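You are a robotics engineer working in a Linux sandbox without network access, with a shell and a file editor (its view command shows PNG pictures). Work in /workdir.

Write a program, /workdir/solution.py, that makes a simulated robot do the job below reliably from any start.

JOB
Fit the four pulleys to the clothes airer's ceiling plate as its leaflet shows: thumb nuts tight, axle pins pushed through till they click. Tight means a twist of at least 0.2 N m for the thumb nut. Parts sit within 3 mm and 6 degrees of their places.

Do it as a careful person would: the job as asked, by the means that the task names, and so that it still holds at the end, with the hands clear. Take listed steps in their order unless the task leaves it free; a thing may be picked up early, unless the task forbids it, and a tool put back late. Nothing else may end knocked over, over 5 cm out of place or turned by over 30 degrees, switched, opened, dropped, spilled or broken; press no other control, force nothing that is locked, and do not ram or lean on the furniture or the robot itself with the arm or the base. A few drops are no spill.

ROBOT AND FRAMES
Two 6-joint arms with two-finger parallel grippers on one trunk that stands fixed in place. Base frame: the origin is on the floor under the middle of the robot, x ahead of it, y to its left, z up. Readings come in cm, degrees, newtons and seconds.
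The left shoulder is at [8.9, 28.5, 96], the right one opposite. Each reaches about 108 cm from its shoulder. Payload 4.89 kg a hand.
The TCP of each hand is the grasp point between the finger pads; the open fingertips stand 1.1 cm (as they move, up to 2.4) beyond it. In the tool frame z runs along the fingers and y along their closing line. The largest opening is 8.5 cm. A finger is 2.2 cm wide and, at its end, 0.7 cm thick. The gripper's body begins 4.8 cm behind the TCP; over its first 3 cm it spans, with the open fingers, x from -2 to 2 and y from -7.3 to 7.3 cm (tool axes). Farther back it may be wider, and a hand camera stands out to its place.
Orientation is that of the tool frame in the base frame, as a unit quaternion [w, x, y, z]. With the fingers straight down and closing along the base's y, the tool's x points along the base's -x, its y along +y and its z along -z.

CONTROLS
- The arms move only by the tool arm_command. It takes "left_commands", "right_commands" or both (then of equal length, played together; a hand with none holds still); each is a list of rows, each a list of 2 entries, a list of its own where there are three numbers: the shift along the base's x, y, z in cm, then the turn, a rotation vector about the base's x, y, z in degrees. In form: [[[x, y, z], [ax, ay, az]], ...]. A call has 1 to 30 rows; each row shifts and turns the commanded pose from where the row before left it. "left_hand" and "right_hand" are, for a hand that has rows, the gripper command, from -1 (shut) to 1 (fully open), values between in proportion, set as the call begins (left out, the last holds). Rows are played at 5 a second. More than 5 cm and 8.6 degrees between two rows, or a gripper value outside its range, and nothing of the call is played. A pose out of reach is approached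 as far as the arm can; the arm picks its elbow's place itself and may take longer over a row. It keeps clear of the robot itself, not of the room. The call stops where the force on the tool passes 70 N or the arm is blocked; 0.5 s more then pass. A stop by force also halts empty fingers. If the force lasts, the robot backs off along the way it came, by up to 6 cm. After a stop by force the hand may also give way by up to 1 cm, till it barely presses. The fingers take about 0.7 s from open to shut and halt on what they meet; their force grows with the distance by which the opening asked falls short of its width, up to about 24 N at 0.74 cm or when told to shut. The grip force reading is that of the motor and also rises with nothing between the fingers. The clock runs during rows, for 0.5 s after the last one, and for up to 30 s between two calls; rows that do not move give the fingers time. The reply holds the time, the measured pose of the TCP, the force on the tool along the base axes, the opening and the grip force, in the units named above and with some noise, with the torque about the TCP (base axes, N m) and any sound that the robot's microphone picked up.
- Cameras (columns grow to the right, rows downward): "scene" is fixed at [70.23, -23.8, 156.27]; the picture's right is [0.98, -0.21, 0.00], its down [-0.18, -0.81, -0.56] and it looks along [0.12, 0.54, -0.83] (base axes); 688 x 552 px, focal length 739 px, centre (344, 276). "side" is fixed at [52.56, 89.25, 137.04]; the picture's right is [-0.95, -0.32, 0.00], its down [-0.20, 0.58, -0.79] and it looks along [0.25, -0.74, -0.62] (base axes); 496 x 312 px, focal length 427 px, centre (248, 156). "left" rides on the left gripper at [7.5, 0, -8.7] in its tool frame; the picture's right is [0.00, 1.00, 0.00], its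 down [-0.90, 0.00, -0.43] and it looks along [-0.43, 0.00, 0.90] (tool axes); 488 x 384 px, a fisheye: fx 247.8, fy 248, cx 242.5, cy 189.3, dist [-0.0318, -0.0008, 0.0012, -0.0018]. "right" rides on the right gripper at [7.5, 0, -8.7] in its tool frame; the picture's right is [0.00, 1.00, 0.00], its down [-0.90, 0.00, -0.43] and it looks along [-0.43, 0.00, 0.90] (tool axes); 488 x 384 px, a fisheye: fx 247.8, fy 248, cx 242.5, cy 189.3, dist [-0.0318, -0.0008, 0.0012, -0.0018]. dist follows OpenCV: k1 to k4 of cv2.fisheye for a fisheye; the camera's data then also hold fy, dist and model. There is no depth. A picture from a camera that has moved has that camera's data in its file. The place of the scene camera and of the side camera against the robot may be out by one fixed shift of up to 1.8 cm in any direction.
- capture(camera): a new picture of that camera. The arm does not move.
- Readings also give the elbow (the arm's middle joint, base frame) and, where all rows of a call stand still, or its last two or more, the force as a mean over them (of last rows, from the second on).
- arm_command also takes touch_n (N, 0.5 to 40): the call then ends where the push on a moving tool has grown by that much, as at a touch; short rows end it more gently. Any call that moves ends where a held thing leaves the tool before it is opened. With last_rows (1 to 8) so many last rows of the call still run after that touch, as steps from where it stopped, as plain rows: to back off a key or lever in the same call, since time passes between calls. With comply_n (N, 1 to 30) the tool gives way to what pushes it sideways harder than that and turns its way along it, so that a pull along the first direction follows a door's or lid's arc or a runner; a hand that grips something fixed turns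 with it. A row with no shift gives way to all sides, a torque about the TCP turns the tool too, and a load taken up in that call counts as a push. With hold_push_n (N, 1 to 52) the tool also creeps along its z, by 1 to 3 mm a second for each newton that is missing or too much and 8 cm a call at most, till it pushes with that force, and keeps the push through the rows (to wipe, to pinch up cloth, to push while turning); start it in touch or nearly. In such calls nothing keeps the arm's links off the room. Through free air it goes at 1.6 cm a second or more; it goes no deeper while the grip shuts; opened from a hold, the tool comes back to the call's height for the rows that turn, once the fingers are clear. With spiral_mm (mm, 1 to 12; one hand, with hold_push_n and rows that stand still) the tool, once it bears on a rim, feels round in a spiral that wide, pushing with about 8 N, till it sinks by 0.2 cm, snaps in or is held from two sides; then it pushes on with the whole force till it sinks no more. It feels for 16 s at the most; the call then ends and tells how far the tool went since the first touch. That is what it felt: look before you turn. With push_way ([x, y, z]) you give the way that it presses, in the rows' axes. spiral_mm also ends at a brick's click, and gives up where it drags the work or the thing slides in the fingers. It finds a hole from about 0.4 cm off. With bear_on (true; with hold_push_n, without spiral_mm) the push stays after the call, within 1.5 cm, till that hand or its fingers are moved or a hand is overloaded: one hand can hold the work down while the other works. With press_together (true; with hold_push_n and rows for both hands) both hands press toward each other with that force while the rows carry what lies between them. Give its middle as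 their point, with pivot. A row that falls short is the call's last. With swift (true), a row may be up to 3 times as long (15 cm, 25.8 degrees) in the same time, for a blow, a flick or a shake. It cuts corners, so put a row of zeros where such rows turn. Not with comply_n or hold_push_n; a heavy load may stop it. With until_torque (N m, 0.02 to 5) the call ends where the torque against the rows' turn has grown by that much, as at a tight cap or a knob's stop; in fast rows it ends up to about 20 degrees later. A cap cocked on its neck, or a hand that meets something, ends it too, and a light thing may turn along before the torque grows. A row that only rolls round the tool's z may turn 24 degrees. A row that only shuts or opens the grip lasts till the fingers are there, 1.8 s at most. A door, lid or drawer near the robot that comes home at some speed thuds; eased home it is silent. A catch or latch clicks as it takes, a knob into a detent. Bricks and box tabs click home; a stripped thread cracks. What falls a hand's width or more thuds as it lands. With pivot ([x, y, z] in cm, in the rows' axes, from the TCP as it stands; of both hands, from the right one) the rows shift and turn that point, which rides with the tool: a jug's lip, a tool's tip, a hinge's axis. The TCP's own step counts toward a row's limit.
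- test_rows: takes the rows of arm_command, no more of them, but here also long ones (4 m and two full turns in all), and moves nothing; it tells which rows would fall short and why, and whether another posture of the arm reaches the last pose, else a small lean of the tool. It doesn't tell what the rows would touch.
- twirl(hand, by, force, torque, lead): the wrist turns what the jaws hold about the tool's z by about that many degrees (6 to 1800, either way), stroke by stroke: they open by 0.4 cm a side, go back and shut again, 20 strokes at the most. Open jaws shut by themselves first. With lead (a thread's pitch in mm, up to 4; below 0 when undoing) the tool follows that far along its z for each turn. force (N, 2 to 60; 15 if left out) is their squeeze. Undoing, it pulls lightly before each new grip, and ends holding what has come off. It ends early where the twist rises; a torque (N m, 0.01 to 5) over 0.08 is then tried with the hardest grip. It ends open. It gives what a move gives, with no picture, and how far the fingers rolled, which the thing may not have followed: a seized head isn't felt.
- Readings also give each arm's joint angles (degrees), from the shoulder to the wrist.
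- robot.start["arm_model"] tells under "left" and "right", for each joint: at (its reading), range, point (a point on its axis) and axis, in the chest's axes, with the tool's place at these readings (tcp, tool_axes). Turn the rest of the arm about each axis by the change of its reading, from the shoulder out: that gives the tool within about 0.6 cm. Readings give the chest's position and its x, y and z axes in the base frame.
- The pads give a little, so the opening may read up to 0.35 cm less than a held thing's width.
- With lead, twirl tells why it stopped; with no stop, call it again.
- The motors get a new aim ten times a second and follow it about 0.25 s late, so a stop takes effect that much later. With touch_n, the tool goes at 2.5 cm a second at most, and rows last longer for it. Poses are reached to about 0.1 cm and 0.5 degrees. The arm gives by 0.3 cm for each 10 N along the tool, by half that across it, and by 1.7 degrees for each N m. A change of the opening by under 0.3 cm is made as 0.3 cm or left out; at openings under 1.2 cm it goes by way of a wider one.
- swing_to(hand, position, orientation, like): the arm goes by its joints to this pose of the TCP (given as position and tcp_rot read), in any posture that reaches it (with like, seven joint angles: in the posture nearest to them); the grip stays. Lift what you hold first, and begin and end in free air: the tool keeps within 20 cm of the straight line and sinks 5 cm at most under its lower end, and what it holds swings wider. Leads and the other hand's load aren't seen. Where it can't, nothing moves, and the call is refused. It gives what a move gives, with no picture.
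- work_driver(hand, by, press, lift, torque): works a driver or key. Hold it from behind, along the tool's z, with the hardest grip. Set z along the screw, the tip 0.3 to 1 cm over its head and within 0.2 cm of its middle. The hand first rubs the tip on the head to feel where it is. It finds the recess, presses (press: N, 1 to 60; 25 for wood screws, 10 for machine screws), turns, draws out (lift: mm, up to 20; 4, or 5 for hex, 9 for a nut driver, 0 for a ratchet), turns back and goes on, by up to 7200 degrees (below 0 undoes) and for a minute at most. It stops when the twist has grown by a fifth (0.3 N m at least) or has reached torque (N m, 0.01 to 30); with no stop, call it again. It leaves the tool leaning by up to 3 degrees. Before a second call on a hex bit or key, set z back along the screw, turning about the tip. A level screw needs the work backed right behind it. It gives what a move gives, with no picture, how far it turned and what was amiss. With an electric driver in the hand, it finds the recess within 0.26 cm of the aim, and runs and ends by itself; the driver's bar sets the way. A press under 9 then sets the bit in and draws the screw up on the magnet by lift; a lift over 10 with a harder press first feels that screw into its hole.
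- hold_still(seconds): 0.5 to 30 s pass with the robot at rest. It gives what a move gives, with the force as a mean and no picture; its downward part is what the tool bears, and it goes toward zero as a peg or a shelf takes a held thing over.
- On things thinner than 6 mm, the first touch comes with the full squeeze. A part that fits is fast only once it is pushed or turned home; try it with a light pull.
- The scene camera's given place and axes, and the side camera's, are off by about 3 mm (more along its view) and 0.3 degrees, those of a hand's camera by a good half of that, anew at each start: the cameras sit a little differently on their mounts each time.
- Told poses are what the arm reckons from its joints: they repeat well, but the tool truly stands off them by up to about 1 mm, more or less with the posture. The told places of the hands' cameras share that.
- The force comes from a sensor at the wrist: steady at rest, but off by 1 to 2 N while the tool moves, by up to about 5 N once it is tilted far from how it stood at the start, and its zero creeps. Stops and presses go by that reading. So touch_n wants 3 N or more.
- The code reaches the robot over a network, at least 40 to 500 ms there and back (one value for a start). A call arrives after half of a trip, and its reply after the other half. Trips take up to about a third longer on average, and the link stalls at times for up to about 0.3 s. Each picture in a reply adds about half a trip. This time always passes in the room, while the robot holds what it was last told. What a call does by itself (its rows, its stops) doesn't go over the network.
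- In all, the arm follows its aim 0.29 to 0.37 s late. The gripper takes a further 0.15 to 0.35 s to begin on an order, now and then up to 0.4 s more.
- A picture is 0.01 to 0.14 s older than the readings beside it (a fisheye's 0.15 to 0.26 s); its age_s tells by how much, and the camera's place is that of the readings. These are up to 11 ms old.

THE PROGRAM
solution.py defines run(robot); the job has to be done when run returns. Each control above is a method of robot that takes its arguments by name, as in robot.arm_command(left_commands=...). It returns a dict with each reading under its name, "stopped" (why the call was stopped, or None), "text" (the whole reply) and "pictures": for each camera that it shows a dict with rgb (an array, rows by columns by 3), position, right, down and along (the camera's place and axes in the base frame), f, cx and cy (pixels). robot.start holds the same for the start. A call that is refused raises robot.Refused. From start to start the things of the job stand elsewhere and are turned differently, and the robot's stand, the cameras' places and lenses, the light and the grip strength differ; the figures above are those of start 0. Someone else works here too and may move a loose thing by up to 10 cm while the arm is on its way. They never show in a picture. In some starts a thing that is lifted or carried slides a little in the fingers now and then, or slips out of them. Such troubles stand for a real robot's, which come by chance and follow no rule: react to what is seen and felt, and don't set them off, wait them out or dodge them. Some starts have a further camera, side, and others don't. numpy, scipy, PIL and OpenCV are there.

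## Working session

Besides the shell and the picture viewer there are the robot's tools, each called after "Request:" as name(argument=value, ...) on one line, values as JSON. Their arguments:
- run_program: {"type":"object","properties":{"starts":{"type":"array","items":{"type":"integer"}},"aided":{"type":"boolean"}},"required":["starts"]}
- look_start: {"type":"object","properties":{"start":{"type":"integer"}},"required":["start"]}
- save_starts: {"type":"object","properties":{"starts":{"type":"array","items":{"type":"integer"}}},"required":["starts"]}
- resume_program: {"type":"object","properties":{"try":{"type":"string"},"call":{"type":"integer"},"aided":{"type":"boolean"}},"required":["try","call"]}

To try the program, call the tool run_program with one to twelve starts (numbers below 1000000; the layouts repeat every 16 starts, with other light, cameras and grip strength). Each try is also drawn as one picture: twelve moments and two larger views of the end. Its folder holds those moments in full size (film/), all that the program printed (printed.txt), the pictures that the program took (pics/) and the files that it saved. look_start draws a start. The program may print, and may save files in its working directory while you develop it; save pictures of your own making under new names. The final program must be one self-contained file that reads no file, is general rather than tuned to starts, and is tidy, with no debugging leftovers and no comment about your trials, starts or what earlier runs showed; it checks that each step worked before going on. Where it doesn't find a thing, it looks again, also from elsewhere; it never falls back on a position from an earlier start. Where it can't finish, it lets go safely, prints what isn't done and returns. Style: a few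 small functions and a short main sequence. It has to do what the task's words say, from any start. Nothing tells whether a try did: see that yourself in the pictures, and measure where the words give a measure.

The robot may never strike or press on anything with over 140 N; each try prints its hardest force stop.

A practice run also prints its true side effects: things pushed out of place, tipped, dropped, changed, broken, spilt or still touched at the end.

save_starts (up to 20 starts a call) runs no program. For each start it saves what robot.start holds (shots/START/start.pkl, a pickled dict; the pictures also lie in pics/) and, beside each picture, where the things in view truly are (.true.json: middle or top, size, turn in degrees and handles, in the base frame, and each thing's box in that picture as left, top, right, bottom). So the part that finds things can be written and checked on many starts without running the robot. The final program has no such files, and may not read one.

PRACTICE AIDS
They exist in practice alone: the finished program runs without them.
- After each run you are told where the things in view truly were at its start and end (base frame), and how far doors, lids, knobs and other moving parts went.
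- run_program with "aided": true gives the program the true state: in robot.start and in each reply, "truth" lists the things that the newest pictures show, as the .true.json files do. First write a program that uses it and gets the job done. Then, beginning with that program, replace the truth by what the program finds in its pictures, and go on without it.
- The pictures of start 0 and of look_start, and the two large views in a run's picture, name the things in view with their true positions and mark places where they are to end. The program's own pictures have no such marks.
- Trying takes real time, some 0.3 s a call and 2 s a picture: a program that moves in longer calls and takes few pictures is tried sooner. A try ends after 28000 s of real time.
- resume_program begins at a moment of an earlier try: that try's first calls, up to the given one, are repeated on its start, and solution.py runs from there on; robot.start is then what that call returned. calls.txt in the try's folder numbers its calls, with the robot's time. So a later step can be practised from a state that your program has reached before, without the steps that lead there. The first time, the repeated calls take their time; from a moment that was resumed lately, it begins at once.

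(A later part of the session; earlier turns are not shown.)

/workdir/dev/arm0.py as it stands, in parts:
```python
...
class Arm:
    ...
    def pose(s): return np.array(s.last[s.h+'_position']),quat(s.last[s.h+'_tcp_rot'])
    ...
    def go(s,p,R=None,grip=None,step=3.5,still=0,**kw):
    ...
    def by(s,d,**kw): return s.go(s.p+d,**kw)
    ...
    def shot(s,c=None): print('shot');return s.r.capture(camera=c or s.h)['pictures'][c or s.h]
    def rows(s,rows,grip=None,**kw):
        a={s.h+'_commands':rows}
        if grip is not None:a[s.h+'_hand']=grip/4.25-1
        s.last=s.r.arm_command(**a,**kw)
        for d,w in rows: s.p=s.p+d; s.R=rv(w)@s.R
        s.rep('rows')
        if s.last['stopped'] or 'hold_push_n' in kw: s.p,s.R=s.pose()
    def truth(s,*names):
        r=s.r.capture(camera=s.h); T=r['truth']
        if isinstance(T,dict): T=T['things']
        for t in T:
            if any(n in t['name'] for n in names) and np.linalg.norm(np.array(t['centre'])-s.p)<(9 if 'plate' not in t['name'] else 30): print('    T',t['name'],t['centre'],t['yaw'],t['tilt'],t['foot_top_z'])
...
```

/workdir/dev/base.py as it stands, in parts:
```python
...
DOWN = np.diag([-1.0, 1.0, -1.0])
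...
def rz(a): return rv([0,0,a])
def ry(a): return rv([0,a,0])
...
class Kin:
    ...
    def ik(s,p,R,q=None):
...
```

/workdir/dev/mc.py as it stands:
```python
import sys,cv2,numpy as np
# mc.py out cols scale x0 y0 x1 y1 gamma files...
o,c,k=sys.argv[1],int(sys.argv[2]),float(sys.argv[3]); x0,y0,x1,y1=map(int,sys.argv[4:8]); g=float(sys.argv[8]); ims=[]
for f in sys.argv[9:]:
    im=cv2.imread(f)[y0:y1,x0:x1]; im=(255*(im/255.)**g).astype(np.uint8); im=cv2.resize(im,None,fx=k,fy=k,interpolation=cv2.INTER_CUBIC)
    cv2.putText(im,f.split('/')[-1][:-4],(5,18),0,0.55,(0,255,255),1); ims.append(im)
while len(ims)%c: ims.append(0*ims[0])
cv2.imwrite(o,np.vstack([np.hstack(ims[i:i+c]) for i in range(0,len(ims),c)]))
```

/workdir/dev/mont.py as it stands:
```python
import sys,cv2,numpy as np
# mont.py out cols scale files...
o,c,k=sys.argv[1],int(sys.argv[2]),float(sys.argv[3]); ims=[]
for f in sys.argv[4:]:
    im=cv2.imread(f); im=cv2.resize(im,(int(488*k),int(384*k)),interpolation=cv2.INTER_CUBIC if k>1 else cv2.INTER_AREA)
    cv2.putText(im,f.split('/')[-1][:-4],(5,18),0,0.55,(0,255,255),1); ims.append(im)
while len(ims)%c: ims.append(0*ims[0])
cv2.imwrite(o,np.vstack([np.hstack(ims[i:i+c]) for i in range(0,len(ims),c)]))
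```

Request:
resume_program(try="runs/006_start0", call=149, aided=true)

```text
start 0: the program ran to its end; ended at 348 s after 36 calls; force stops 0; side effects: none; picture: runs/014_start0/film.png
truly, at the start (base frame, cm): ceiling plate middle [78.5, 26.3, 72.9], turned -86.0 degrees; pulley yoke middle [93.1, 42.5, 73.7], turned -67.0 degrees; pulley wheel middle [69.9, 47.8, 74.4], turned -92.0 degrees; pulley yoke middle [94.8, 31.6, 73.7], turned -120.0 degrees; pulley wheel middle [74.9, 47.6, 74.4], turned -92.0 degrees; pulley yoke middle [93.7, 24.6, 73.7], turned -96.0 degrees; pulley wheel middle [79.9, 47.4, 74.4], turned -92.0 degrees; pulley yoke middle [97.0, 17.8, 73.7], turned -110.0 degrees; pulley wheel middle [84.9, 47.3, 74.4], turned -92.0 degrees; thumb nut middle [88.0, 10.5, 72.7], turned 164.0 degrees; axle pin middle [65.4, 37.0, 73.5], turned -88.0 degrees; thumb nut middle [102.0, 10.6, 72.7], turned -117.0 degrees; axle pin middle [65.5, 32.0, 73.5], turned -88.0 degrees; thumb nut middle [69.7, 6.0, 72.7], turned -36.0 degrees; axle pin middle [65.7, 27.0, 73.5], turned -88.0 degrees; thumb nut middle [75.6, 6.5, 72.7], turned 133.0 degrees
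truly, at the end (base frame, cm): ceiling plate middle [78.0, 26.3, 72.9], turned -84.0 degrees; pulley yoke middle [77.1, 37.1, 74.1], turned -86.0 degrees; pulley wheel middle [69.9, 47.8, 74.4], turned -92.0 degrees; pulley yoke middle [94.8, 31.6, 73.7], turned -120.0 degrees; pulley wheel middle [74.9, 47.6, 74.4], turned -92.0 degrees; pulley yoke middle [93.7, 24.6, 73.7], turned -96.0 degrees; pulley wheel middle [79.9, 47.4, 74.4], turned -92.0 degrees; pulley yoke middle [97.0, 17.8, 73.7], turned -110.0 degrees; pulley wheel middle [74.7, 37.0, 75.0], turned -86.0 degrees; thumb nut middle [88.0, 10.5, 72.7], turned 164.0 degrees; axle pin middle [72.4, 36.8, 74.6], turned -86.0 degrees; thumb nut middle [102.0, 10.6, 72.7], turned -117.0 degrees; axle pin middle [65.6, 32.0, 73.5], turned -88.0 degrees; thumb nut middle [69.7, 6.0, 72.7], turned -36.0 degrees; axle pin middle [65.7, 27.0, 73.5], turned -88.0 degrees; thumb nut middle [79.3, 37.3, 73.4], turned 122.0 degrees
 T pulley wheel [75.1, 37.0, 74.9] -87.0 88 [73.0, 76.8]
    T axle pin [72.8, 36.9, 74.5] -87.0 107 [73.3, 75.8]
head back -4.378888958070547
go 321.7 l [73.18 36.82 81.3 ] err [ 0.02 -0.05 -0.08] [-0.06 -0.12  0.25] F [-0.3, -0.5, -0.6] [0.05, -0.06, 0.02] w 6.36 0.1 
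shot
go 325.1 l [73.2  36.85 77.33] err [ 0.04 -0.02 -0.05] [-0.14 -0.04  0.24] F [-0.7, -0.2, 0.1] [0.03, -0.11, 0.02] w 6.36 0.0 
shot
rows 327.5 l [73.19 36.83 77.27] err [ 0.03 -0.04 -0.11] [-0.14 -0.04  0.24] F [-0.4, -0.1, 0.0] [0.02, -0.07, 0.02] w 5.56 0.1 
rows 329.7 l [73.37 36.82 77.32] err [ 0.01 -0.06 -0.06] [-0.14 -0.04  0.24] F [-0.3, -0.4, 0.1] [0.05, -0.09, 0.02] w 5.17 0.1 
    T ceiling plate [78.3, 26.3, 72.9] -85.0 0 [72.0, 73.9]
    T axle pin [72.8, 36.9, 74.5] -87.0 107 [73.3, 75.8]
rows 331.8 l [73.57 36.76 77.32] err [ 0.01 -0.13 -0.06] [-0.06 -0.12  0.25] F [-0.3, 0.5, 0.5] [-0.01, -0.15, 0.01] w 4.8 0.7 
    T ceiling plate [78.3, 26.3, 72.9] -85.0 0 [72.0, 73.9]
    T axle pin [72.8, 36.9, 74.5] -87.0 107 [73.3, 75.8]
rows 334.8 l [73.75 36.84 77.36] err [-0.01 -0.06 -0.02] [-0.14 -0.04  0.24] F [-0.1, -0.2, 2.1] [0.01, -0.01, 0.01] w 4.4 0.6 
    T ceiling plate [78.3, 26.3, 72.9] -85.0 0 [72.0, 73.9]
    T axle pin [72.8, 36.9, 74.5] -87.0 108 [73.2, 75.8]
rows 337.8 l [73.92 36.8  77.47] err [-0.04 -0.11  0.09] [-0.07  0.21  0.25] F [-2.0, 0.6, 4.9] [-0.01, 0.1, 0.02] w 4.07 1.2 
    T ceiling plate [78.3, 26.3, 72.9] -85.0 0 [72.0, 73.9]
    T axle pin [72.8, 36.9, 74.5] -87.0 108 [73.2, 75.8]
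rows 340.0 l [74.2  36.81 77.54] err [ 0.04 -0.11  0.16] [ 0.03 -0.36  0.25] F [-1.3, -0.2, 4.6] [0.02, -0.15, 0.01] w 3.6 0.2 
    T ceiling plate [78.4, 26.3, 72.9] -85.0 0 [72.0, 73.9]
    T axle pin [72.8, 36.9, 74.5] -87.0 107 [73.3, 75.8]
rows 342.3 l [74.37 36.84 77.73] err [ 0.21 -0.08  0.35] [ 0.17 -0.19  0.42] F [2.7, 0.2, 7.6] [0.03, 0.01, 0.14] w 2.16 24.1 
    T ceiling plate [78.0, 26.3, 72.9] -84.0 0 [72.0, 73.9]
    T axle pin [72.4, 36.8, 74.6] -86.0 107 [73.3, 75.9]
rows 345.3 l [74.37 36.84 77.73] err [ 0.21 -0.08  0.35] [ 0.16 -0.19  0.59] F [-0.1, -0.1, -0.1] [0.01, -0.02, 0.01] w 4.61 0.1 
go 346.8 l [74.18 36.88 82.3 ] err [ 0.02 -0.04 -0.08] [ 0.16 -0.19  0.59] F [-0.5, 0.4, -0.3] [-0.05, -0.07, 0.01] w 4.61 0.1 
    T ceiling plate [78.0, 26.3, 72.9] -84.0 0 [72.0, 73.9]
    T pulley yoke [77.1, 37.1, 74.1] -86.0 90 [72.4, 75.8]
    T pulley wheel [74.7, 37.0, 75.0] -86.0 86 [73.0, 77.0]
    T axle pin [72.4, 36.8, 74.6] -86.0 107 [73.3, 75.9]
```

```bash
cd /workdir; cut -c1-220 runs/014_start0/printed.txt | head -150
```

```text
go 295.1 l [69.51 36.8  79.81] err [ 0.    0.04 -0.03] [-0.34 -0.12 -0.25] F [-0.1, -0.1, -0.4] [0.01, -0.05, 0.0] w 1.36 23.9 
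go 296.8 l [69.51 36.81 76.83] err [ 0.    0.05 -0.01] [-0.34 -0.12 -0.25] F [-0.1, -0.2, 0.0] [0.02, -0.02, 0.0] w 1.36 23.6 
go 298.5 l [70.05 36.81 76.82] err [-0.06  0.02 -0.02] [-0.34 -0.12 -0.25] F [-0.3, 0.1, -0.2] [-0.03, -0.06, 0.0] w 1.36 23.2 
0 F [-0.6 -0.  -0.1] adv [ 0.54  0.02 -0.02]
go 300.4 l [70.24 36.83 76.8 ] err [-0.02  0.03 -0.03] [-0.34 -0.12 -0.25] F [-0.3, 0.1, -0.1] [-0.02, -0.04, 0.01] w 1.36 24.1 
1 F [-0.8  0.   0. ] adv [ 0.74  0.03 -0.04]
go 302.3 l [70.32 36.8  76.8 ] err [-0.09 -0.01 -0.04] [-0.34 -0.12 -0.25] F [-0.9, 0.2, 0.0] [0.0, -0.06, 0.02] w 1.36 24.0 
2 F [-1.1  0.2  0.3] adv [ 0.81 -0.   -0.04]
go 304.2 l [70.54 36.84 76.84] err [-0.02  0.01 -0.02] [-0.34 -0.24 -0.36] F [0.4, -1.4, 0.7] [0.0, -0.07, -0.04] w 1.36 24.0 
3 F [-0.9 -1.3  0.9] adv [1.04 0.02 0.  ]
go 306.2 l [70.66 36.82 76.93] err [-0.05  0.05  0.01] [-0.34 -0.12 -0.25] F [-0.4, -0.2, -0.2] [0.02, -0.08, 0.0] w 1.36 23.9 
4 F [-0.8 -0.2  0. ] adv [ 1.15 -0.    0.09]
go 308.1 l [70.87 36.78 76.92] err [0.01 0.02 0.  ] [-0.34 -0.12 -0.25] F [-0.4, -0.1, -0.3] [0.0, -0.07, 0.01] w 1.36 24.0 
5 F [-0.8 -0.1 -0.2] adv [ 1.36 -0.05  0.08]
go 310.0 l [70.94 36.77 76.91] err [-0.07  0.01  0.01] [-0.34 -0.12 -0.25] F [-0.5, -0.1, -0.2] [0.02, -0.07, 0.01] w 1.36 24.4 
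6 F [-0.7 -0.2  0.1] adv [ 1.43 -0.07  0.07]
go 312.0 l [71.12 36.82 76.92] err [-0.04  0.06  0.01] [-0.34 -0.12 -0.25] F [-1.4, 0.2, -0.6] [0.07, -0.04, 0.04] w 1.36 23.7 
7 F [-1.6 -0.1 -0.2] adv [ 1.61 -0.03  0.08]
    T ceiling plate [78.3, 26.3, 72.9] -85.0 0 [72.0, 73.9]
    T pulley wheel [75.2, 37.0, 74.9] -87.0 89 [73.0, 76.8]
    T axle pin [72.9, 36.9, 75.0] -87.0 90 [74.3, 75.7]
    T axle pin [65.6, 32.0, 73.5] -88.0 90 [72.8, 74.2]
rows 314.6 l [71.13 36.81 76.92] err [-0.03  0.05  0.01] [-0.34 -0.12 -0.25] F [-0.2, -0.3, -0.1] [0.04, -0.06, 0.01] w 2.37 0.1 
go 316.1 l [71.14 36.78 81.96] err [ 0.01 -0.03  0.04] [0. 0. 0.] F [0.0, 0.2, -0.1] [-0.04, -0.02, -0.01] w 2.37 0.1 
    T ceiling plate [78.3, 26.3, 72.9] -85.0 0 [72.0, 73.9]
    T pulley wheel [75.1, 37.0, 74.9] -87.0 88 [73.0, 76.8]
    T axle pin [72.8, 36.9, 74.5] -87.0 107 [73.3, 75.8]
head back -4.378888958070547
go 321.7 l [73.18 36.82 81.3 ] err [ 0.02 -0.05 -0.08] [-0.06 -0.12  0.25] F [-0.3, -0.5, -0.6] [0.05, -0.06, 0.02] w 6.36 0.1 
shot
go 325.1 l [73.2  36.85 77.33] err [ 0.04 -0.02 -0.05] [-0.14 -0.04  0.24] F [-0.7, -0.2, 0.1] [0.03, -0.11, 0.02] w 6.36 0.0 
shot
rows 327.5 l [73.19 36.83 77.27] err [ 0.03 -0.04 -0.11] [-0.14 -0.04  0.24] F [-0.4, -0.1, 0.0] [0.02, -0.07, 0.02] w 5.56 0.1 
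rows 329.7 l [73.37 36.82 77.32] err [ 0.01 -0.06 -0.06] [-0.14 -0.04  0.24] F [-0.3, -0.4, 0.1] [0.05, -0.09, 0.02] w 5.17 0.1 
    T ceiling plate [78.3, 26.3, 72.9] -85.0 0 [72.0, 73.9]
    T axle pin [72.8, 36.9, 74.5] -87.0 107 [73.3, 75.8]
rows 331.8 l [73.57 36.76 77.32] err [ 0.01 -0.13 -0.06] [-0.06 -0.12  0.25] F [-0.3, 0.5, 0.5] [-0.01, -0.15, 0.01] w 4.8 0.7 
    T ceiling plate [78.3, 26.3, 72.9] -85.0 0 [72.0, 73.9]
    T axle pin [72.8, 36.9, 74.5] -87.0 107 [73.3, 75.8]
rows 334.8 l [73.75 36.84 77.36] err [-0.01 -0.06 -0.02] [-0.14 -0.04  0.24] F [-0.1, -0.2, 2.1] [0.01, -0.01, 0.01] w 4.4 0.6 
    T ceiling plate [78.3, 26.3, 72.9] -85.0 0 [72.0, 73.9]
    T axle pin [72.8, 36.9, 74.5] -87.0 108 [73.2, 75.8]
rows 337.8 l [73.92 36.8  77.47] err [-0.04 -0.11  0.09] [-0.07  0.21  0.25] F [-2.0, 0.6, 4.9] [-0.01, 0.1, 0.02] w 4.07 1.2 
    T ceiling plate [78.3, 26.3, 72.9] -85.0 0 [72.0, 73.9]
    T axle pin [72.8, 36.9, 74.5] -87.0 108 [73.2, 75.8]
rows 340.0 l [74.2  36.81 77.54] err [ 0.04 -0.11  0.16] [ 0.03 -0.36  0.25] F [-1.3, -0.2, 4.6] [0.02, -0.15, 0.01] w 3.6 0.2 
    T ceiling plate [78.4, 26.3, 72.9] -85.0 0 [72.0, 73.9]
    T axle pin [72.8, 36.9, 74.5] -87.0 107 [73.3, 75.8]
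rows 342.3 l [74.37 36.84 77.73] err [ 0.21 -0.08  0.35] [ 0.17 -0.19  0.42] F [2.7, 0.2, 7.6] [0.03, 0.01, 0.14] w 2.16 24.1 
    T ceiling plate [78.0, 26.3, 72.9] -84.0 0 [72.0, 73.9]
    T axle pin [72.4, 36.8, 74.6] -86.0 107 [73.3, 75.9]
rows 345.3 l [74.37 36.84 77.73] err [ 0.21 -0.08  0.35] [ 0.16 -0.19  0.59] F [-0.1, -0.1, -0.1] [0.01, -0.02, 0.01] w 4.61 0.1 
go 346.8 l [74.18 36.88 82.3 ] err [ 0.02 -0.04 -0.08] [ 0.16 -0.19  0.59] F [-0.5, 0.4, -0.3] [-0.05, -0.07, 0.01] w 4.61 0.1 
    T ceiling plate [78.0, 26.3, 72.9] -84.0 0 [72.0, 73.9]
    T pulley yoke [77.1, 37.1, 74.1] -86.0 90 [72.4, 75.8]
    T pulley wheel [74.7, 37.0, 75.0] -86.0 86 [73.0, 77.0]
    T axle pin [72.4, 36.8, 74.6] -86.0 107 [73.3, 75.9]
```

```bash
cd /workdir; tail -24 runs/014_start0/calls.txt | head -8 | tr '\n' ';'; cat > dev/e10.py <<'EOF'
def run(robot):
    L=Arm(robot,'left')
    YR=rz(3);C=np.array([75.0,37.05,74.9]);a=YR[:,0];b=YR[:,1]
    T=C-5.5*a+[0,0,1.94]
    L.go(T+[0,0,3],YR@DOWN);L.go(T+[0,-.06,.08],still=2)
    F0=np.array(L.last['left_mean force']);L.by(1.3*a,step=.3,still=3);F0=np.array(L.last['left_mean force'])
    n=0
    for k in range(36):
        F=(np.array(L.last['left_mean force'])-F0)@YR;adv=(L.pose()[0]-T)@YR;print(k,'F',F.round(1),'adv',adv.round(2))
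        if adv[0]>3.3:break
        if k%3==0:L.truth('pin','plate','wheel')
        d=np.array([.12 if F[0]>-2.8 else 0,F[1]/27,F[2]/22])
        if F[0]>-2.8: L.by(YR@d,still=3)
        else:
            c=[YR@[0,np.cos(t),np.sin(t)]*.1 for t in np.arange(9)*np.pi/4]
            c=np.diff([np.zeros(3)]+c+[YR@d+.04*a],axis=0)
            L.rows([[list(x),[0,0,0]] for x in c]+[Z]*3)
    L.truth('pin','plate','wheel');L.shot()
    L.rows([Z]*3,grip=2.4);L.p,L.R=L.pose();L.by([0,0,5]);L.truth('pin','plate','wheel','yoke')
EOF
cat dev/base.py dev/arm0.py dev/e10.py > solution.py
```

```text
162 316.1 s arm_command;163 316.6 s capture;164 317.2 s capture;165 317.9 s capture;166 321.7 s arm_command;167 322.1 s capture;168 325.1 s arm_command;169 325.6 s capture;
```

Request:
resume_program(try="runs/006_start0", call=149, aided=true)

```text
start 0: the program ran to its end; ended at 378 s after 42 calls; force stops 0; side effects: none; picture: runs/015_start0/film.png
truly, at the start (base frame, cm): ceiling plate middle [78.5, 26.3, 72.9], turned -86.0 degrees; pulley yoke middle [93.1, 42.5, 73.7], turned -67.0 degrees; pulley wheel middle [69.9, 47.8, 74.4], turned -92.0 degrees; pulley yoke middle [94.8, 31.6, 73.7], turned -120.0 degrees; pulley wheel middle [74.9, 47.6, 74.4], turned -92.0 degrees; pulley yoke middle [93.7, 24.6, 73.7], turned -96.0 degrees; pulley wheel middle [79.9, 47.4, 74.4], turned -92.0 degrees; pulley yoke middle [97.0, 17.8, 73.7], turned -110.0 degrees; pulley wheel middle [84.9, 47.3, 74.4], turned -92.0 degrees; thumb nut middle [88.0, 10.5, 72.7], turned 164.0 degrees; axle pin middle [65.4, 37.0, 73.5], turned -88.0 degrees; thumb nut middle [102.0, 10.6, 72.7], turned -117.0 degrees; axle pin middle [65.5, 32.0, 73.5], turned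 -88.0 degrees; thumb nut middle [69.7, 6.0, 72.7], turned -36.0 degrees; axle pin middle [65.7, 27.0, 73.5], turned -88.0 degrees; thumb nut middle [75.6, 6.5, 72.7], turned 133.0 degrees
truly, at the end (base frame, cm): ceiling plate middle [79.3, 26.4, 72.9], turned -89.0 degrees; pulley yoke middle [79.2, 37.2, 74.1], turned -90.0 degrees; pulley wheel middle [69.9, 47.8, 74.4], turned -92.0 degrees; pulley yoke middle [94.8, 31.6, 73.7], turned -120.0 degrees; pulley wheel middle [74.9, 47.6, 74.4], turned -92.0 degrees; pulley yoke middle [93.7, 24.6, 73.7], turned -96.0 degrees; pulley wheel middle [79.9, 47.4, 74.4], turned -92.0 degrees; pulley yoke middle [97.0, 17.8, 73.7], turned -110.0 degrees; pulley wheel middle [76.7, 37.2, 74.9], turned -90.0 degrees; thumb nut middle [88.0, 10.5, 72.7], turned 164.0 degrees; axle pin middle [74.3, 37.1, 74.5], turned -87.0 degrees; thumb nut middle [102.0, 10.6, 72.7], turned -117.0 degrees; axle pin middle [65.6, 32.0, 73.5], turned -88.0 degrees; thumb nut middle [69.7, 6.0, 72.7], turned -36.0 degrees; axle pin middle [65.7, 27.0, 73.5], turned -88.0 degrees; thumb nut middle [81.3, 37.2, 73.4], turned 118.0 degrees
.28 36.96 76.93] err [-0.12 -0.    0.  ] [-0.34 -0.01 -0.14] F [-3.7, -0.4, 0.6] [0.05, -0.07, 0.01] w 1.36 24.3 
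18 F [-3.2 -0.3  0.8] adv [2.78 0.05 0.09]
    T ceiling plate [78.9, 26.3, 72.9] -88.0 0 [72.0, 73.9]
    T pulley wheel [76.1, 37.1, 74.9] -89.0 88 [72.8, 77.1]
    T axle pin [74.0, 37.0, 75.0] -87.0 90 [74.3, 75.7]
rows 355.4 l [72.31 36.97 76.93] err [-0.13  0.01 -0.03] [-0.35  0.11 -0.14] F [-4.0, -0.3, 1.0] [0.05, -0.07, 0.02] w 1.36 24.0 
19 F [-3.4 -0.2  1.1] adv [2.81 0.06 0.09]
rows 359.2 l [72.36 37.   76.92] err [-0.12  0.05 -0.09] [-0.35  0.22 -0.14] F [-2.6, 1.0, -2.1] [-0.06, 0.06, 0.02] w 1.36 23.7 
20 F [-2.3  0.6 -1.7] adv [2.86 0.09 0.08]
go 361.1 l [72.51 37.   76.94] err [-0.09  0.02  0.01] [-0.35  0.11 -0.02] F [-3.0, 1.1, -0.8] [-0.02, 0.0, 0.04] w 1.36 24.1 
21 F [-2.5  1.  -0.6] adv [3.01 0.08 0.1 ]
    T ceiling plate [79.1, 26.4, 72.9] -88.0 0 [72.0, 73.9]
    T pulley wheel [76.4, 37.2, 74.9] -89.0 88 [72.8, 77.1]
    T axle pin [74.3, 37.1, 75.0] -87.0 90 [74.3, 75.7]
go 363.7 l [72.61 37.02 76.94] err [-0.11 -0.    0.04] [-0.34 -0.01 -0.25] F [-2.8, -1.3, -0.4] [-0.03, -0.01, -0.04] w 1.36 23.1 
22 F [-2.5 -0.8 -0.3] adv [3.11 0.1  0.1 ]
go 365.6 l [72.78 37.04 76.94] err [-0.06  0.04  0.05] [-0.34 -0.01 -0.14] F [-1.3, 0.0, -0.6] [0.03, -0.03, 0.02] w 1.36 24.2 
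23 F [-2.2  0.4  0.2] adv [3.28 0.11 0.1 ]
go 367.6 l [72.78 37.03 76.94] err [-0.18  0.01  0.04] [-0.35  0.11 -0.02] F [-3.5, 0.5, 0.4] [0.04, -0.02, 0.04] w 1.36 23.9 
24 F [-3.1  0.6  0.6] adv [3.28 0.1  0.1 ]
    T ceiling plate [79.2, 26.4, 72.9] -89.0 0 [72.0, 73.9]
    T pulley wheel [76.6, 37.2, 74.9] -90.0 88 [72.8, 77.1]
    T axle pin [74.5, 37.1, 75.0] -87.0 90 [74.3, 75.7]
rows 371.9 l [72.86 37.03 76.92] err [-0.13 -0.02 -0.01] [-0.35  0.11 -0.14] F [-3.6, -0.1, 0.5] [0.02, -0.01, 0.01] w 1.36 23.5 
25 F [-3.2  0.1  0.5] adv [3.36 0.09 0.08]
    T ceiling plate [79.3, 26.4, 72.9] -89.0 0 [72.0, 73.9]
    T pulley wheel [76.7, 37.2, 74.9] -90.0 87 [72.8, 77.1]
    T axle pin [74.6, 37.1, 75.0] -87.0 90 [74.3, 75.7]
shot
rows 375.4 l [72.95 37.   76.9 ] err [-0.04 -0.05 -0.03] [-0.35  0.11 -0.14] F [-0.5, -0.1, -0.1] [0.0, -0.08, 0.0] w 2.37 0.0 
go 376.9 l [72.94 37.01 81.88] err [-0.01  0.01 -0.02] [ 0.   -0.11  0.  ] F [-0.4, 0.0, -0.2] [0.0, -0.06, 0.0] w 2.37 0.0 
    T ceiling plate [79.3, 26.4, 72.9] -89.0 0 [72.0, 73.9]
    T pulley wheel [76.7, 37.2, 74.9] -90.0 89 [72.7, 77.1]
    T axle pin [74.3, 37.1, 74.5] -87.0 108 [73.2, 75.8]
```

```bash
cd /workdir; cut -c1-220 runs/015_start0/printed.txt | grep -v '^go\|^rows\|65.6, 32' | head -150
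```

```text
0 F [0. 0. 0.] adv [ 1.29 -0.02  0.03]
    T ceiling plate [78.3, 26.3, 72.9] -85.0 0 [72.0, 73.9]
    T pulley wheel [75.0, 36.9, 74.9] -87.0 90 [73.0, 76.8]
    T axle pin [72.6, 36.9, 75.0] -87.0 90 [74.3, 75.7]
1 F [ 0.  -0.2 -0. ] adv [ 1.38 -0.05  0.03]
2 F [-1.1  0.4  0.9] adv [ 1.44 -0.09  0.03]
3 F [-2.  -0.6 -0.8] adv [ 1.58 -0.05  0.06]
    T ceiling plate [78.3, 26.3, 72.9] -85.0 0 [72.0, 73.9]
    T pulley wheel [75.0, 36.9, 74.9] -87.0 88 [73.0, 76.9]
    T axle pin [72.9, 36.8, 75.0] -87.0 90 [74.3, 75.7]
4 F [-3.   1.3  0.3] adv [ 1.7  -0.09  0.06]
5 F [-2.8 -0.4  0.8] adv [ 1.72 -0.07  0.07]
6 F [-2.4 -0.5 -1.6] adv [ 1.88 -0.02  0.08]
    T ceiling plate [78.4, 26.3, 72.9] -86.0 0 [72.0, 73.9]
    T pulley wheel [75.3, 37.0, 74.9] -87.0 89 [73.0, 76.9]
    T axle pin [73.2, 36.9, 75.0] -87.0 90 [74.3, 75.7]
7 F [-2.8  0.8 -0.6] adv [ 1.95 -0.01  0.09]
8 F [-3.7  1.3  1.4] adv [ 2.13 -0.03  0.07]
9 F [-3.1 -0.3  1.2] adv [ 2.11 -0.02  0.07]
    T ceiling plate [78.6, 26.3, 72.9] -86.0 0 [72.0, 73.9]
    T pulley wheel [75.5, 37.0, 74.9] -88.0 89 [72.8, 77.0]
    T axle pin [73.4, 36.9, 75.0] -87.0 90 [74.3, 75.7]
10 F [-2.1 -0.1 -1.4] adv [2.2 0.  0.1]
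11 F [-2.9  0.8 -0.5] adv [2.32 0.02 0.08]
12 F [-3.3 -0.2  1. ] adv [2.34 0.03 0.08]
    T ceiling plate [78.7, 26.3, 72.9] -87.0 0 [72.0, 73.9]
    T pulley wheel [75.7, 37.1, 74.9] -88.0 88 [72.9, 77.0]
    T axle pin [73.6, 37.0, 75.0] -87.0 90 [74.3, 75.7]
13 F [-2.9 -0.4  1. ] adv [2.36 0.03 0.07]
14 F [-2.3 -0.  -1.5] adv [2.42 0.04 0.1 ]
15 F [-2.7  0.8 -0.3] adv [2.52 0.04 0.09]
    T ceiling plate [78.8, 26.3, 72.9] -87.0 0 [72.0, 73.9]
    T pulley wheel [75.9, 37.1, 74.9] -88.0 88 [72.8, 77.0]
    T axle pin [73.8, 37.0, 75.0] -87.0 90 [74.3, 75.7]
16 F [-1.8 -0.2 -0.2] adv [2.68 0.06 0.09]
17 F [-3.4  0.4  0.6] adv [2.68 0.05 0.09]
18 F [-3.2 -0.3  0.8] adv [2.78 0.05 0.09]
    T ceiling plate [78.9, 26.3, 72.9] -88.0 0 [72.0, 73.9]
    T pulley wheel [76.1, 37.1, 74.9] -89.0 88 [72.8, 77.1]
    T axle pin [74.0, 37.0, 75.0] -87.0 90 [74.3, 75.7]
19 F [-3.4 -0.2  1.1] adv [2.81 0.06 0.09]
20 F [-2.3  0.6 -1.7] adv [2.86 0.09 0.08]
21 F [-2.5  1.  -0.6] adv [3.01 0.08 0.1 ]
    T ceiling plate [79.1, 26.4, 72.9] -88.0 0 [72.0, 73.9]
    T pulley wheel [76.4, 37.2, 74.9] -89.0 88 [72.8, 77.1]
    T axle pin [74.3, 37.1, 75.0] -87.0 90 [74.3, 75.7]
22 F [-2.5 -0.8 -0.3] adv [3.11 0.1  0.1 ]
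23 F [-2.2  0.4  0.2] adv [3.28 0.11 0.1 ]
24 F [-3.1  0.6  0.6] adv [3.28 0.1  0.1 ]
    T ceiling plate [79.2, 26.4, 72.9] -89.0 0 [72.0, 73.9]
    T pulley wheel [76.6, 37.2, 74.9] -90.0 88 [72.8, 77.1]
    T axle pin [74.5, 37.1, 75.0] -87.0 90 [74.3, 75.7]
25 F [-3.2  0.1  0.5] adv [3.36 0.09 0.08]
    T ceiling plate [79.3, 26.4, 72.9] -89.0 0 [72.0, 73.9]
    T pulley wheel [76.7, 37.2, 74.9] -90.0 87 [72.8, 77.1]
    T axle pin [74.6, 37.1, 75.0] -87.0 90 [74.3, 75.7]
shot
    T ceiling plate [79.3, 26.4, 72.9] -89.0 0 [72.0, 73.9]
    T pulley wheel [76.7, 37.2, 74.9] -90.0 89 [72.7, 77.1]
    T axle pin [74.3, 37.1, 74.5] -87.0 108 [73.2, 75.8]
```

```bash
cd /workdir; ls runs/006_start0/pics | tr '\n' ' '; ls runs/015_start0/pics | tr '\n' ' '; python3 dev/mc.py v/a.png 3 4 190 190 300 330 0.6 $(ls runs/006_start0/pics/*left.png | tail -4) $(ls runs/015_start0/pics/*left.png | tail -3 | head -2)
```

```text
136_left.json 136_left.png 138_left.json 138_left.png 142_left.json 142_left.png 147_left.json 147_left.png 151_left.json 151_left.png 154_left.json 154_left.png 170_left.json 170_left.png 174_left.json 174_left.png 178_left.json 178_left.png 180_left.json 180_left.png 183_left.json 183_left.png 186_left.json 186_left.png 191_left.json 191_left.png 195_left.json 195_left.png 200_left.json 200_left.png 204_left.json 204_left.png 209_left.json 209_left.png 213_left.json 213_left.png 218_left.json 218_left.png 222_left.json 222_left.png 227_left.json 227_left.png 229_left.json 229_left.png 230_left.json 230_left.png 233_left.json 233_left.png 
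```

View /workdir/v/a.png

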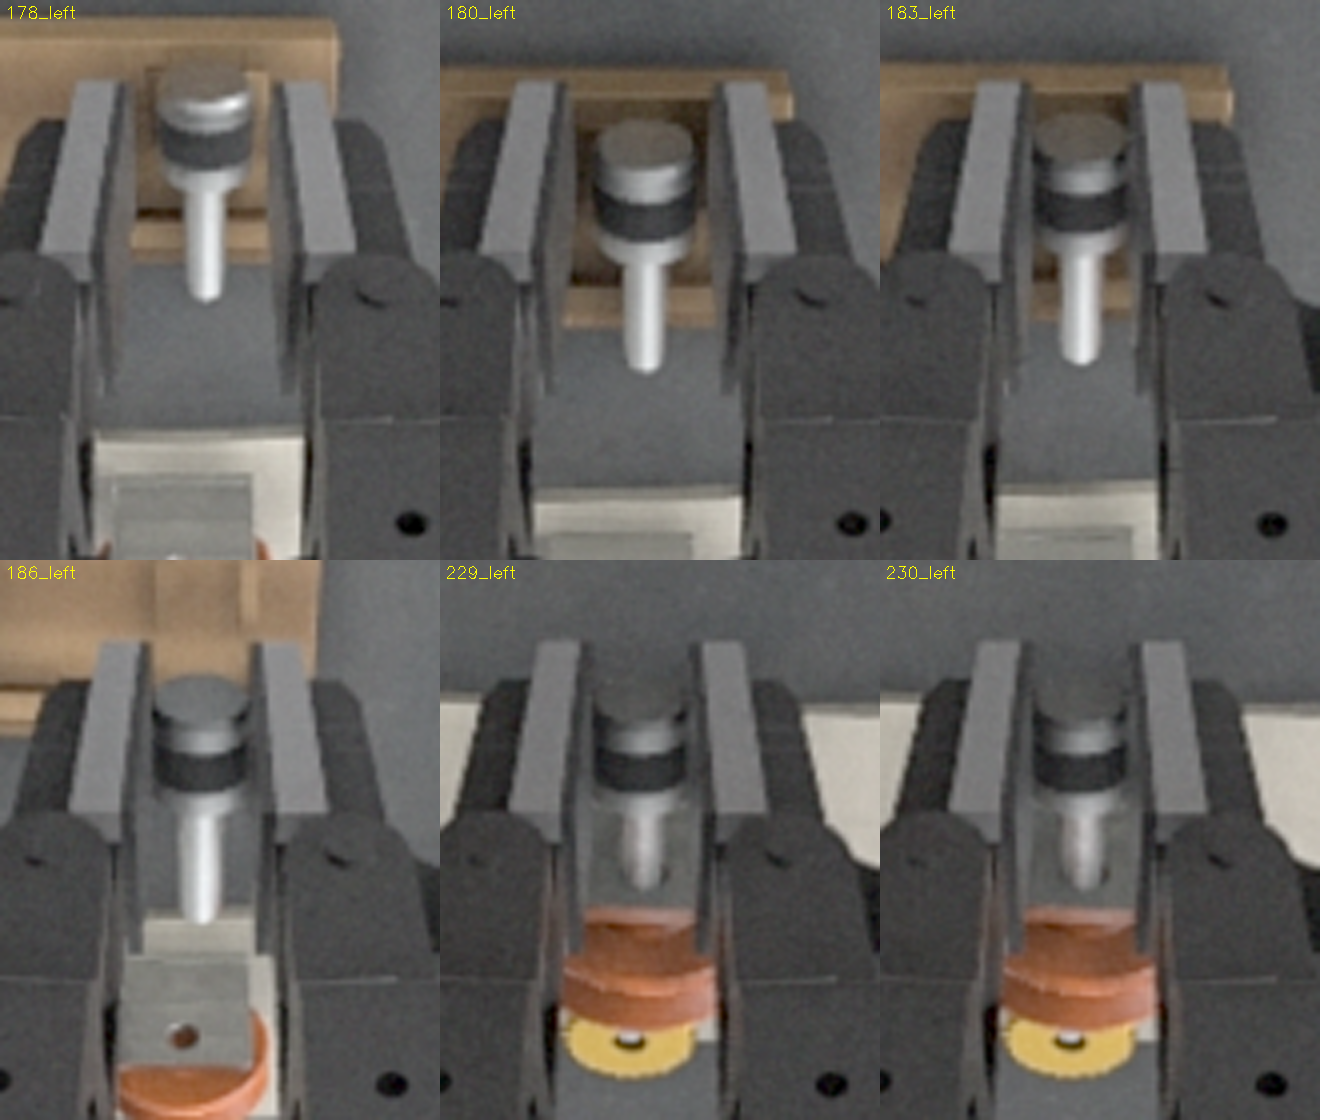

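```bash
cd /workdir/dev; cat > reach2.py <<'EOF'
from base import *
import pickle,json,glob
for s in range(16):
    st=pickle.load(open(f'../shots/{s}/start.pkl','rb'))
    T=[]
    for f in glob.glob(f'../shots/{s}/pics/*.true.json'):
        t=json.load(open(f)); t=t['things'] if isinstance(t,dict) else t; T+=t
    pl=[t for t in T if 'plate' in t['name']][0]; c=np.array(pl['centre']); yaw=pl['yaw']+90
    K=Kin(st,'right'); R=rz(yaw); sg=1 if R[0,0]>0 else -1
    out=[]
    for y in (3.6,-3.6,-10.8):
        P=c+R@[2.35,y*sg,0]; P[2]=74.1
        az=np.degrees(np.arctan2(P[1]+42,P[0]-6))
        for lean in range(0,80,5):
            HR=rz(az)@ry(-lean)@DOWN; q=K.ik(P-2.37*HR[:,2]+[0,0,2],HR)
            if q is not None and q[2]>20: out.append((lean,round(az),q.round().astype(int).tolist())); break
        else: out.append(None)
    print(s,c[:2],yaw,st['chest position'],[o and o[:2] for o in out],out[1] and out[1][2])
EOF
python3 reach2.py
```

```text
0 [78.5 26.3] 4.0 [0.01, 0.0, 95.99] [(35, 44), (20, 41), (10, 37)] [32, 77, 25, 122, 87, -8]
1 [81.7 18. ] -5.0 [-0.02, -0.0, 96.01] [(25, 39), (15, 36), (5, 32)] [27, 72, 32, 119, 88, -8]
2 [82.5 18.5] 1.0 [0.0, -0.01, 95.99] [(25, 39), (15, 36), (5, 32)] [27, 76, 24, 115, 88, -8]
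3 [86.3 17.5] 0.0 [0.0, -0.0, 95.99] [(35, 37), (20, 34), (15, 31)] [26, 79, 21, 120, 87, -8]
4 [80.  17.7] 4.0 [0.01, 0.0, 96.01] [(20, 40), (10, 36), (5, 32)] [28, 75, 25, 110, 89, -8]
5 [81.1 11.6] 182.0 [0.0, -0.0, 95.98] [(5, 38), (0, 34), (0, 30)] [26, 68, 36, 104, 90, -9]
6 [81.4 28.4] -4.0 [0.0, 0.0, 96.01] [(50, 43), (30, 41), (15, 38)] [32, 78, 28, 136, 86, -8]
7 [79.5 29.3] 6.0 [-0.01, 0.0, 95.98] [(45, 45), (30, 42), (20, 38)] [33, 78, 29, 136, 86, -8]
8 [76.5 19.3] 1.0 [-0.01, -0.01, 96.0] [(15, 42), (5, 38), (0, 35)] [30, 75, 24, 103, 89, -8]
9 [75.4 23.6] 11.0 [0.01, 0.0, 96.0] [(20, 44), (10, 41), (5, 37)] [32, 77, 21, 108, 89, -8]
10 [71.7 17.9] -1.0 [0.03, -0.01, 96.0] [(5, 43), (0, 40), (0, 36)] [31, 67, 37, 104, 90, -9]
11 [77.2 27.1] 2.0 [-0.01, 0.02, 95.99] [(30, 45), (20, 42), (10, 38)] [33, 75, 29, 123, 87, -8]
12 [75.1 21.3] 3.0 [0.0, -0.0, 96.02] [(15, 43), (5, 40), (0, 36)] [31, 76, 21, 102, 89, -8]
13 [81.3 17.5] 0.0 [0.01, 0.01, 96.01] [(25, 39), (10, 36), (5, 32)] [27, 77, 21, 107, 89, -8]
14 [78.  23.2] 0.0 [-0.0, -0.0, 96.0] [(25, 43), (15, 40), (5, 36)] [31, 74, 29, 118, 88, -8]
15 [74.9 21.6] -1.0 [-0.01, -0.0, 96.0] [(20, 43), (5, 40), (0, 37)] [32, 75, 23, 103, 89, -8]
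```

```bash
cd /workdir; python3 - <<'EOF'
import pickle,json,glob,numpy as np
st=pickle.load(open('shots/0/start.pkl','rb'))
print(st.keys()); print(st['arm_model']['left']['range'])
print(json.load(open(glob.glob('shots/0/pics/*scene.true.json')[0])).__class__)
t=json.load(open(glob.glob('shots/0/pics/*scene.true.json')[0])); print(str(t)[:900])
for s in range(16):
    st=pickle.load(open(f'shots/{s}/start.pkl','rb'))
    print(s,st['left_position'],st['left_tcp_rot'],st['right_position'],st['right_tcp_rot'],list(st['pictures']))
EOF
python3 dev/mont.py v/a.png 4 0.8 $(for i in 0 1 2 3 4 5 6 7 8 9 10 11 12 13 14 15; do echo shots/$i/scene.png; done)
```

```text
dict_keys(['stopped', 'text', 'time', 'left_position', 'left_tcp_rot', 'left_ft_force', 'left_ft_torque', 'left_width', 'left_grasp_force', 'left_joint angles', 'left_elbow', 'right_position', 'right_tcp_rot', 'right_ft_force', 'right_ft_torque', 'right_width', 'right_grasp_force', 'right_joint angles', 'right_elbow', 'chest position', 'chest axes', 'pictures', 'arm_model'])
[[-170.0, 170.0], [-95.0, 112.0], [0.0, 0.0], [2.0, 164.0], [-66.0, 273.0], [-170.0, 170.0], [-175.0, 175.0]]
<class 'dict'>
{'time_s': 0.0, 'things': [{'name': 'ceiling plate', 'centre': [78.5, 26.3, 72.9], 'size': [31.0, 9.0, 1.9], 'yaw': -86.0, 'tilt': 0, 'foot_top_z': [72.0, 73.9], 'box': [267, 211, 397, 420]}, {'name': 'pulley yoke', 'centre': [93.1, 42.5, 73.7], 'size': [3.0, 3.4, 7.0], 'yaw': -67.0, 'tilt': 90, 'foot_top_z': [72.0, 75.4], 'box': [377, 180, 427, 215]}, {'name': 'pulley wheel', 'centre': [69.9, 47.8, 74.4], 'size': [3.7, 3.7, 1.3], 'yaw': -92.0, 'tilt': 90, 'foot_top_z': [72.5, 76.2], 'box': [233, 172, 246, 199]}, {'name': 'pulley yoke', 'centre': [94.8, 31.6, 73.7], 'size': [3.0, 3.4, 7.0], 'yaw': -120.0, 'tilt': 90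, 'foot_top_z': [72.0, 75.4], 'box': [406, 226, 461, 269]}, {'name': 'pulley wheel', 'centre': [74.9, 47.6, 74.4], 'size': [3.7, 3.7, 1.3], 'yaw': -92.0, 'tilt': 90, 'foot_top_z': [72.5, 76.2], 'box': [267, 168, 280, 194]}, {'name': 'pulley yoke', 'centre': [93.7, 24.6, 73.7],
0 [55.02, 38.82, 102.53] [0.0, 0.0, 1.0, 0.0] [56.04, 0.35, 103.82] [0.0, 0.0, 1.0, 0.0] ['scene', 'right', 'left', 'side']
1 [62.64, 43.19, 95.47] [0.001, 0.0, 1.0, 0.0] [55.37, -8.57, 98.11] [0.0, 0.0, 1.0, 0.001] ['scene', 'right', 'left', 'side']
2 [52.73, 32.91, 103.16] [0.0, 0.0, 1.0, 0.0] [55.69, -6.42, 103.66] [0.0, 0.001, 1.0, 0.001] ['scene', 'right', 'left', 'side']
3 [55.55, 42.98, 95.57] [0.0, 0.0, 1.0, 0.0] [61.26, -13.36, 101.36] [0.0, 0.0, 1.0, 0.0] ['scene', 'right', 'left', 'side']
4 [58.93, 50.44, 102.21] [0.0, 0.001, 1.0, 0.0] [64.5, -11.71, 99.15] [0.0, 0.001, 1.0, 0.0] ['scene', 'right', 'left', 'side']
5 [62.88, 42.9, 104.51] [0.0, 0.0, 1.0, -0.001] [55.46, -8.2, 100.28] [0.0, 0.001, 1.0, 0.0] ['scene', 'right', 'left', 'side']
6 [53.71, 49.96, 106.25] [0.0, 0.0, 1.0, 0.0] [55.74, -5.88, 102.79] [0.001, 0.0, 1.0, 0.0] ['scene', 'right', 'left', 'side']
7 [38.76, 46.02, 100.76] [0.001, 0.0, 1.0, 0.001] [55.95, 3.39, 100.1] [0.0, 0.001, 1.0, 0.0] ['scene', 'right', 'left', 'side']
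8 [56.92, 49.05, 97.83] [0.0, 0.0, 1.0, 0.0] [55.27, -9.34, 103.06] [0.0, 0.001, 1.0, 0.0] ['scene', 'right', 'left', 'side']
9 [58.86, 43.0, 102.32] [0.0, 0.0, 1.0, -0.001] [64.11, -8.06, 100.58] [0.0, -0.001, 1.0, 0.0] ['scene', 'right', 'left', 'side']
10 [62.39, 41.27, 101.58] [0.001, 0.0, 1.0, -0.001] [55.17, -9.86, 103.08] [0.0, 0.0, 1.0, 0.0] ['scene', 'right', 'left', 'side']
11 [47.14, 44.27, 97.2] [-0.001, 0.001, 1.0, 0.0] [55.61, -7.15, 104.7] [0.0, 0.001, 1.0, 0.0] ['scene', 'right', 'left', 'side']
12 [45.74, 39.85, 105.55] [0.0, 0.0, 1.0, 0.0] [55.46, -8.31, 99.55] [0.0, 0.002, 1.0, 0.001] ['scene', 'right', 'left', 'side']
13 [54.15, 41.14, 102.88] [0.0, 0.0, 1.0, 0.0] [53.72, -15.98, 99.42] [0.0, 0.001, 1.0, 0.0] ['scene', 'right', 'left', 'side']
14 [52.65, 45.22, 97.84] [0.0, 0.0, 1.0, 0.0] [64.08, -8.65, 96.71] [0.0, 0.001, 1.0, 0.0] ['scene', 'right', 'left', 'side']
15 [51.56, 46.37, 102.24] [0.0, 0.0, 1.0, 0.0] [55.94, -3.52, 99.81] [0.0, 0.001, 1.0, 0.0] ['scene', 'right', 'left', 'side']
```

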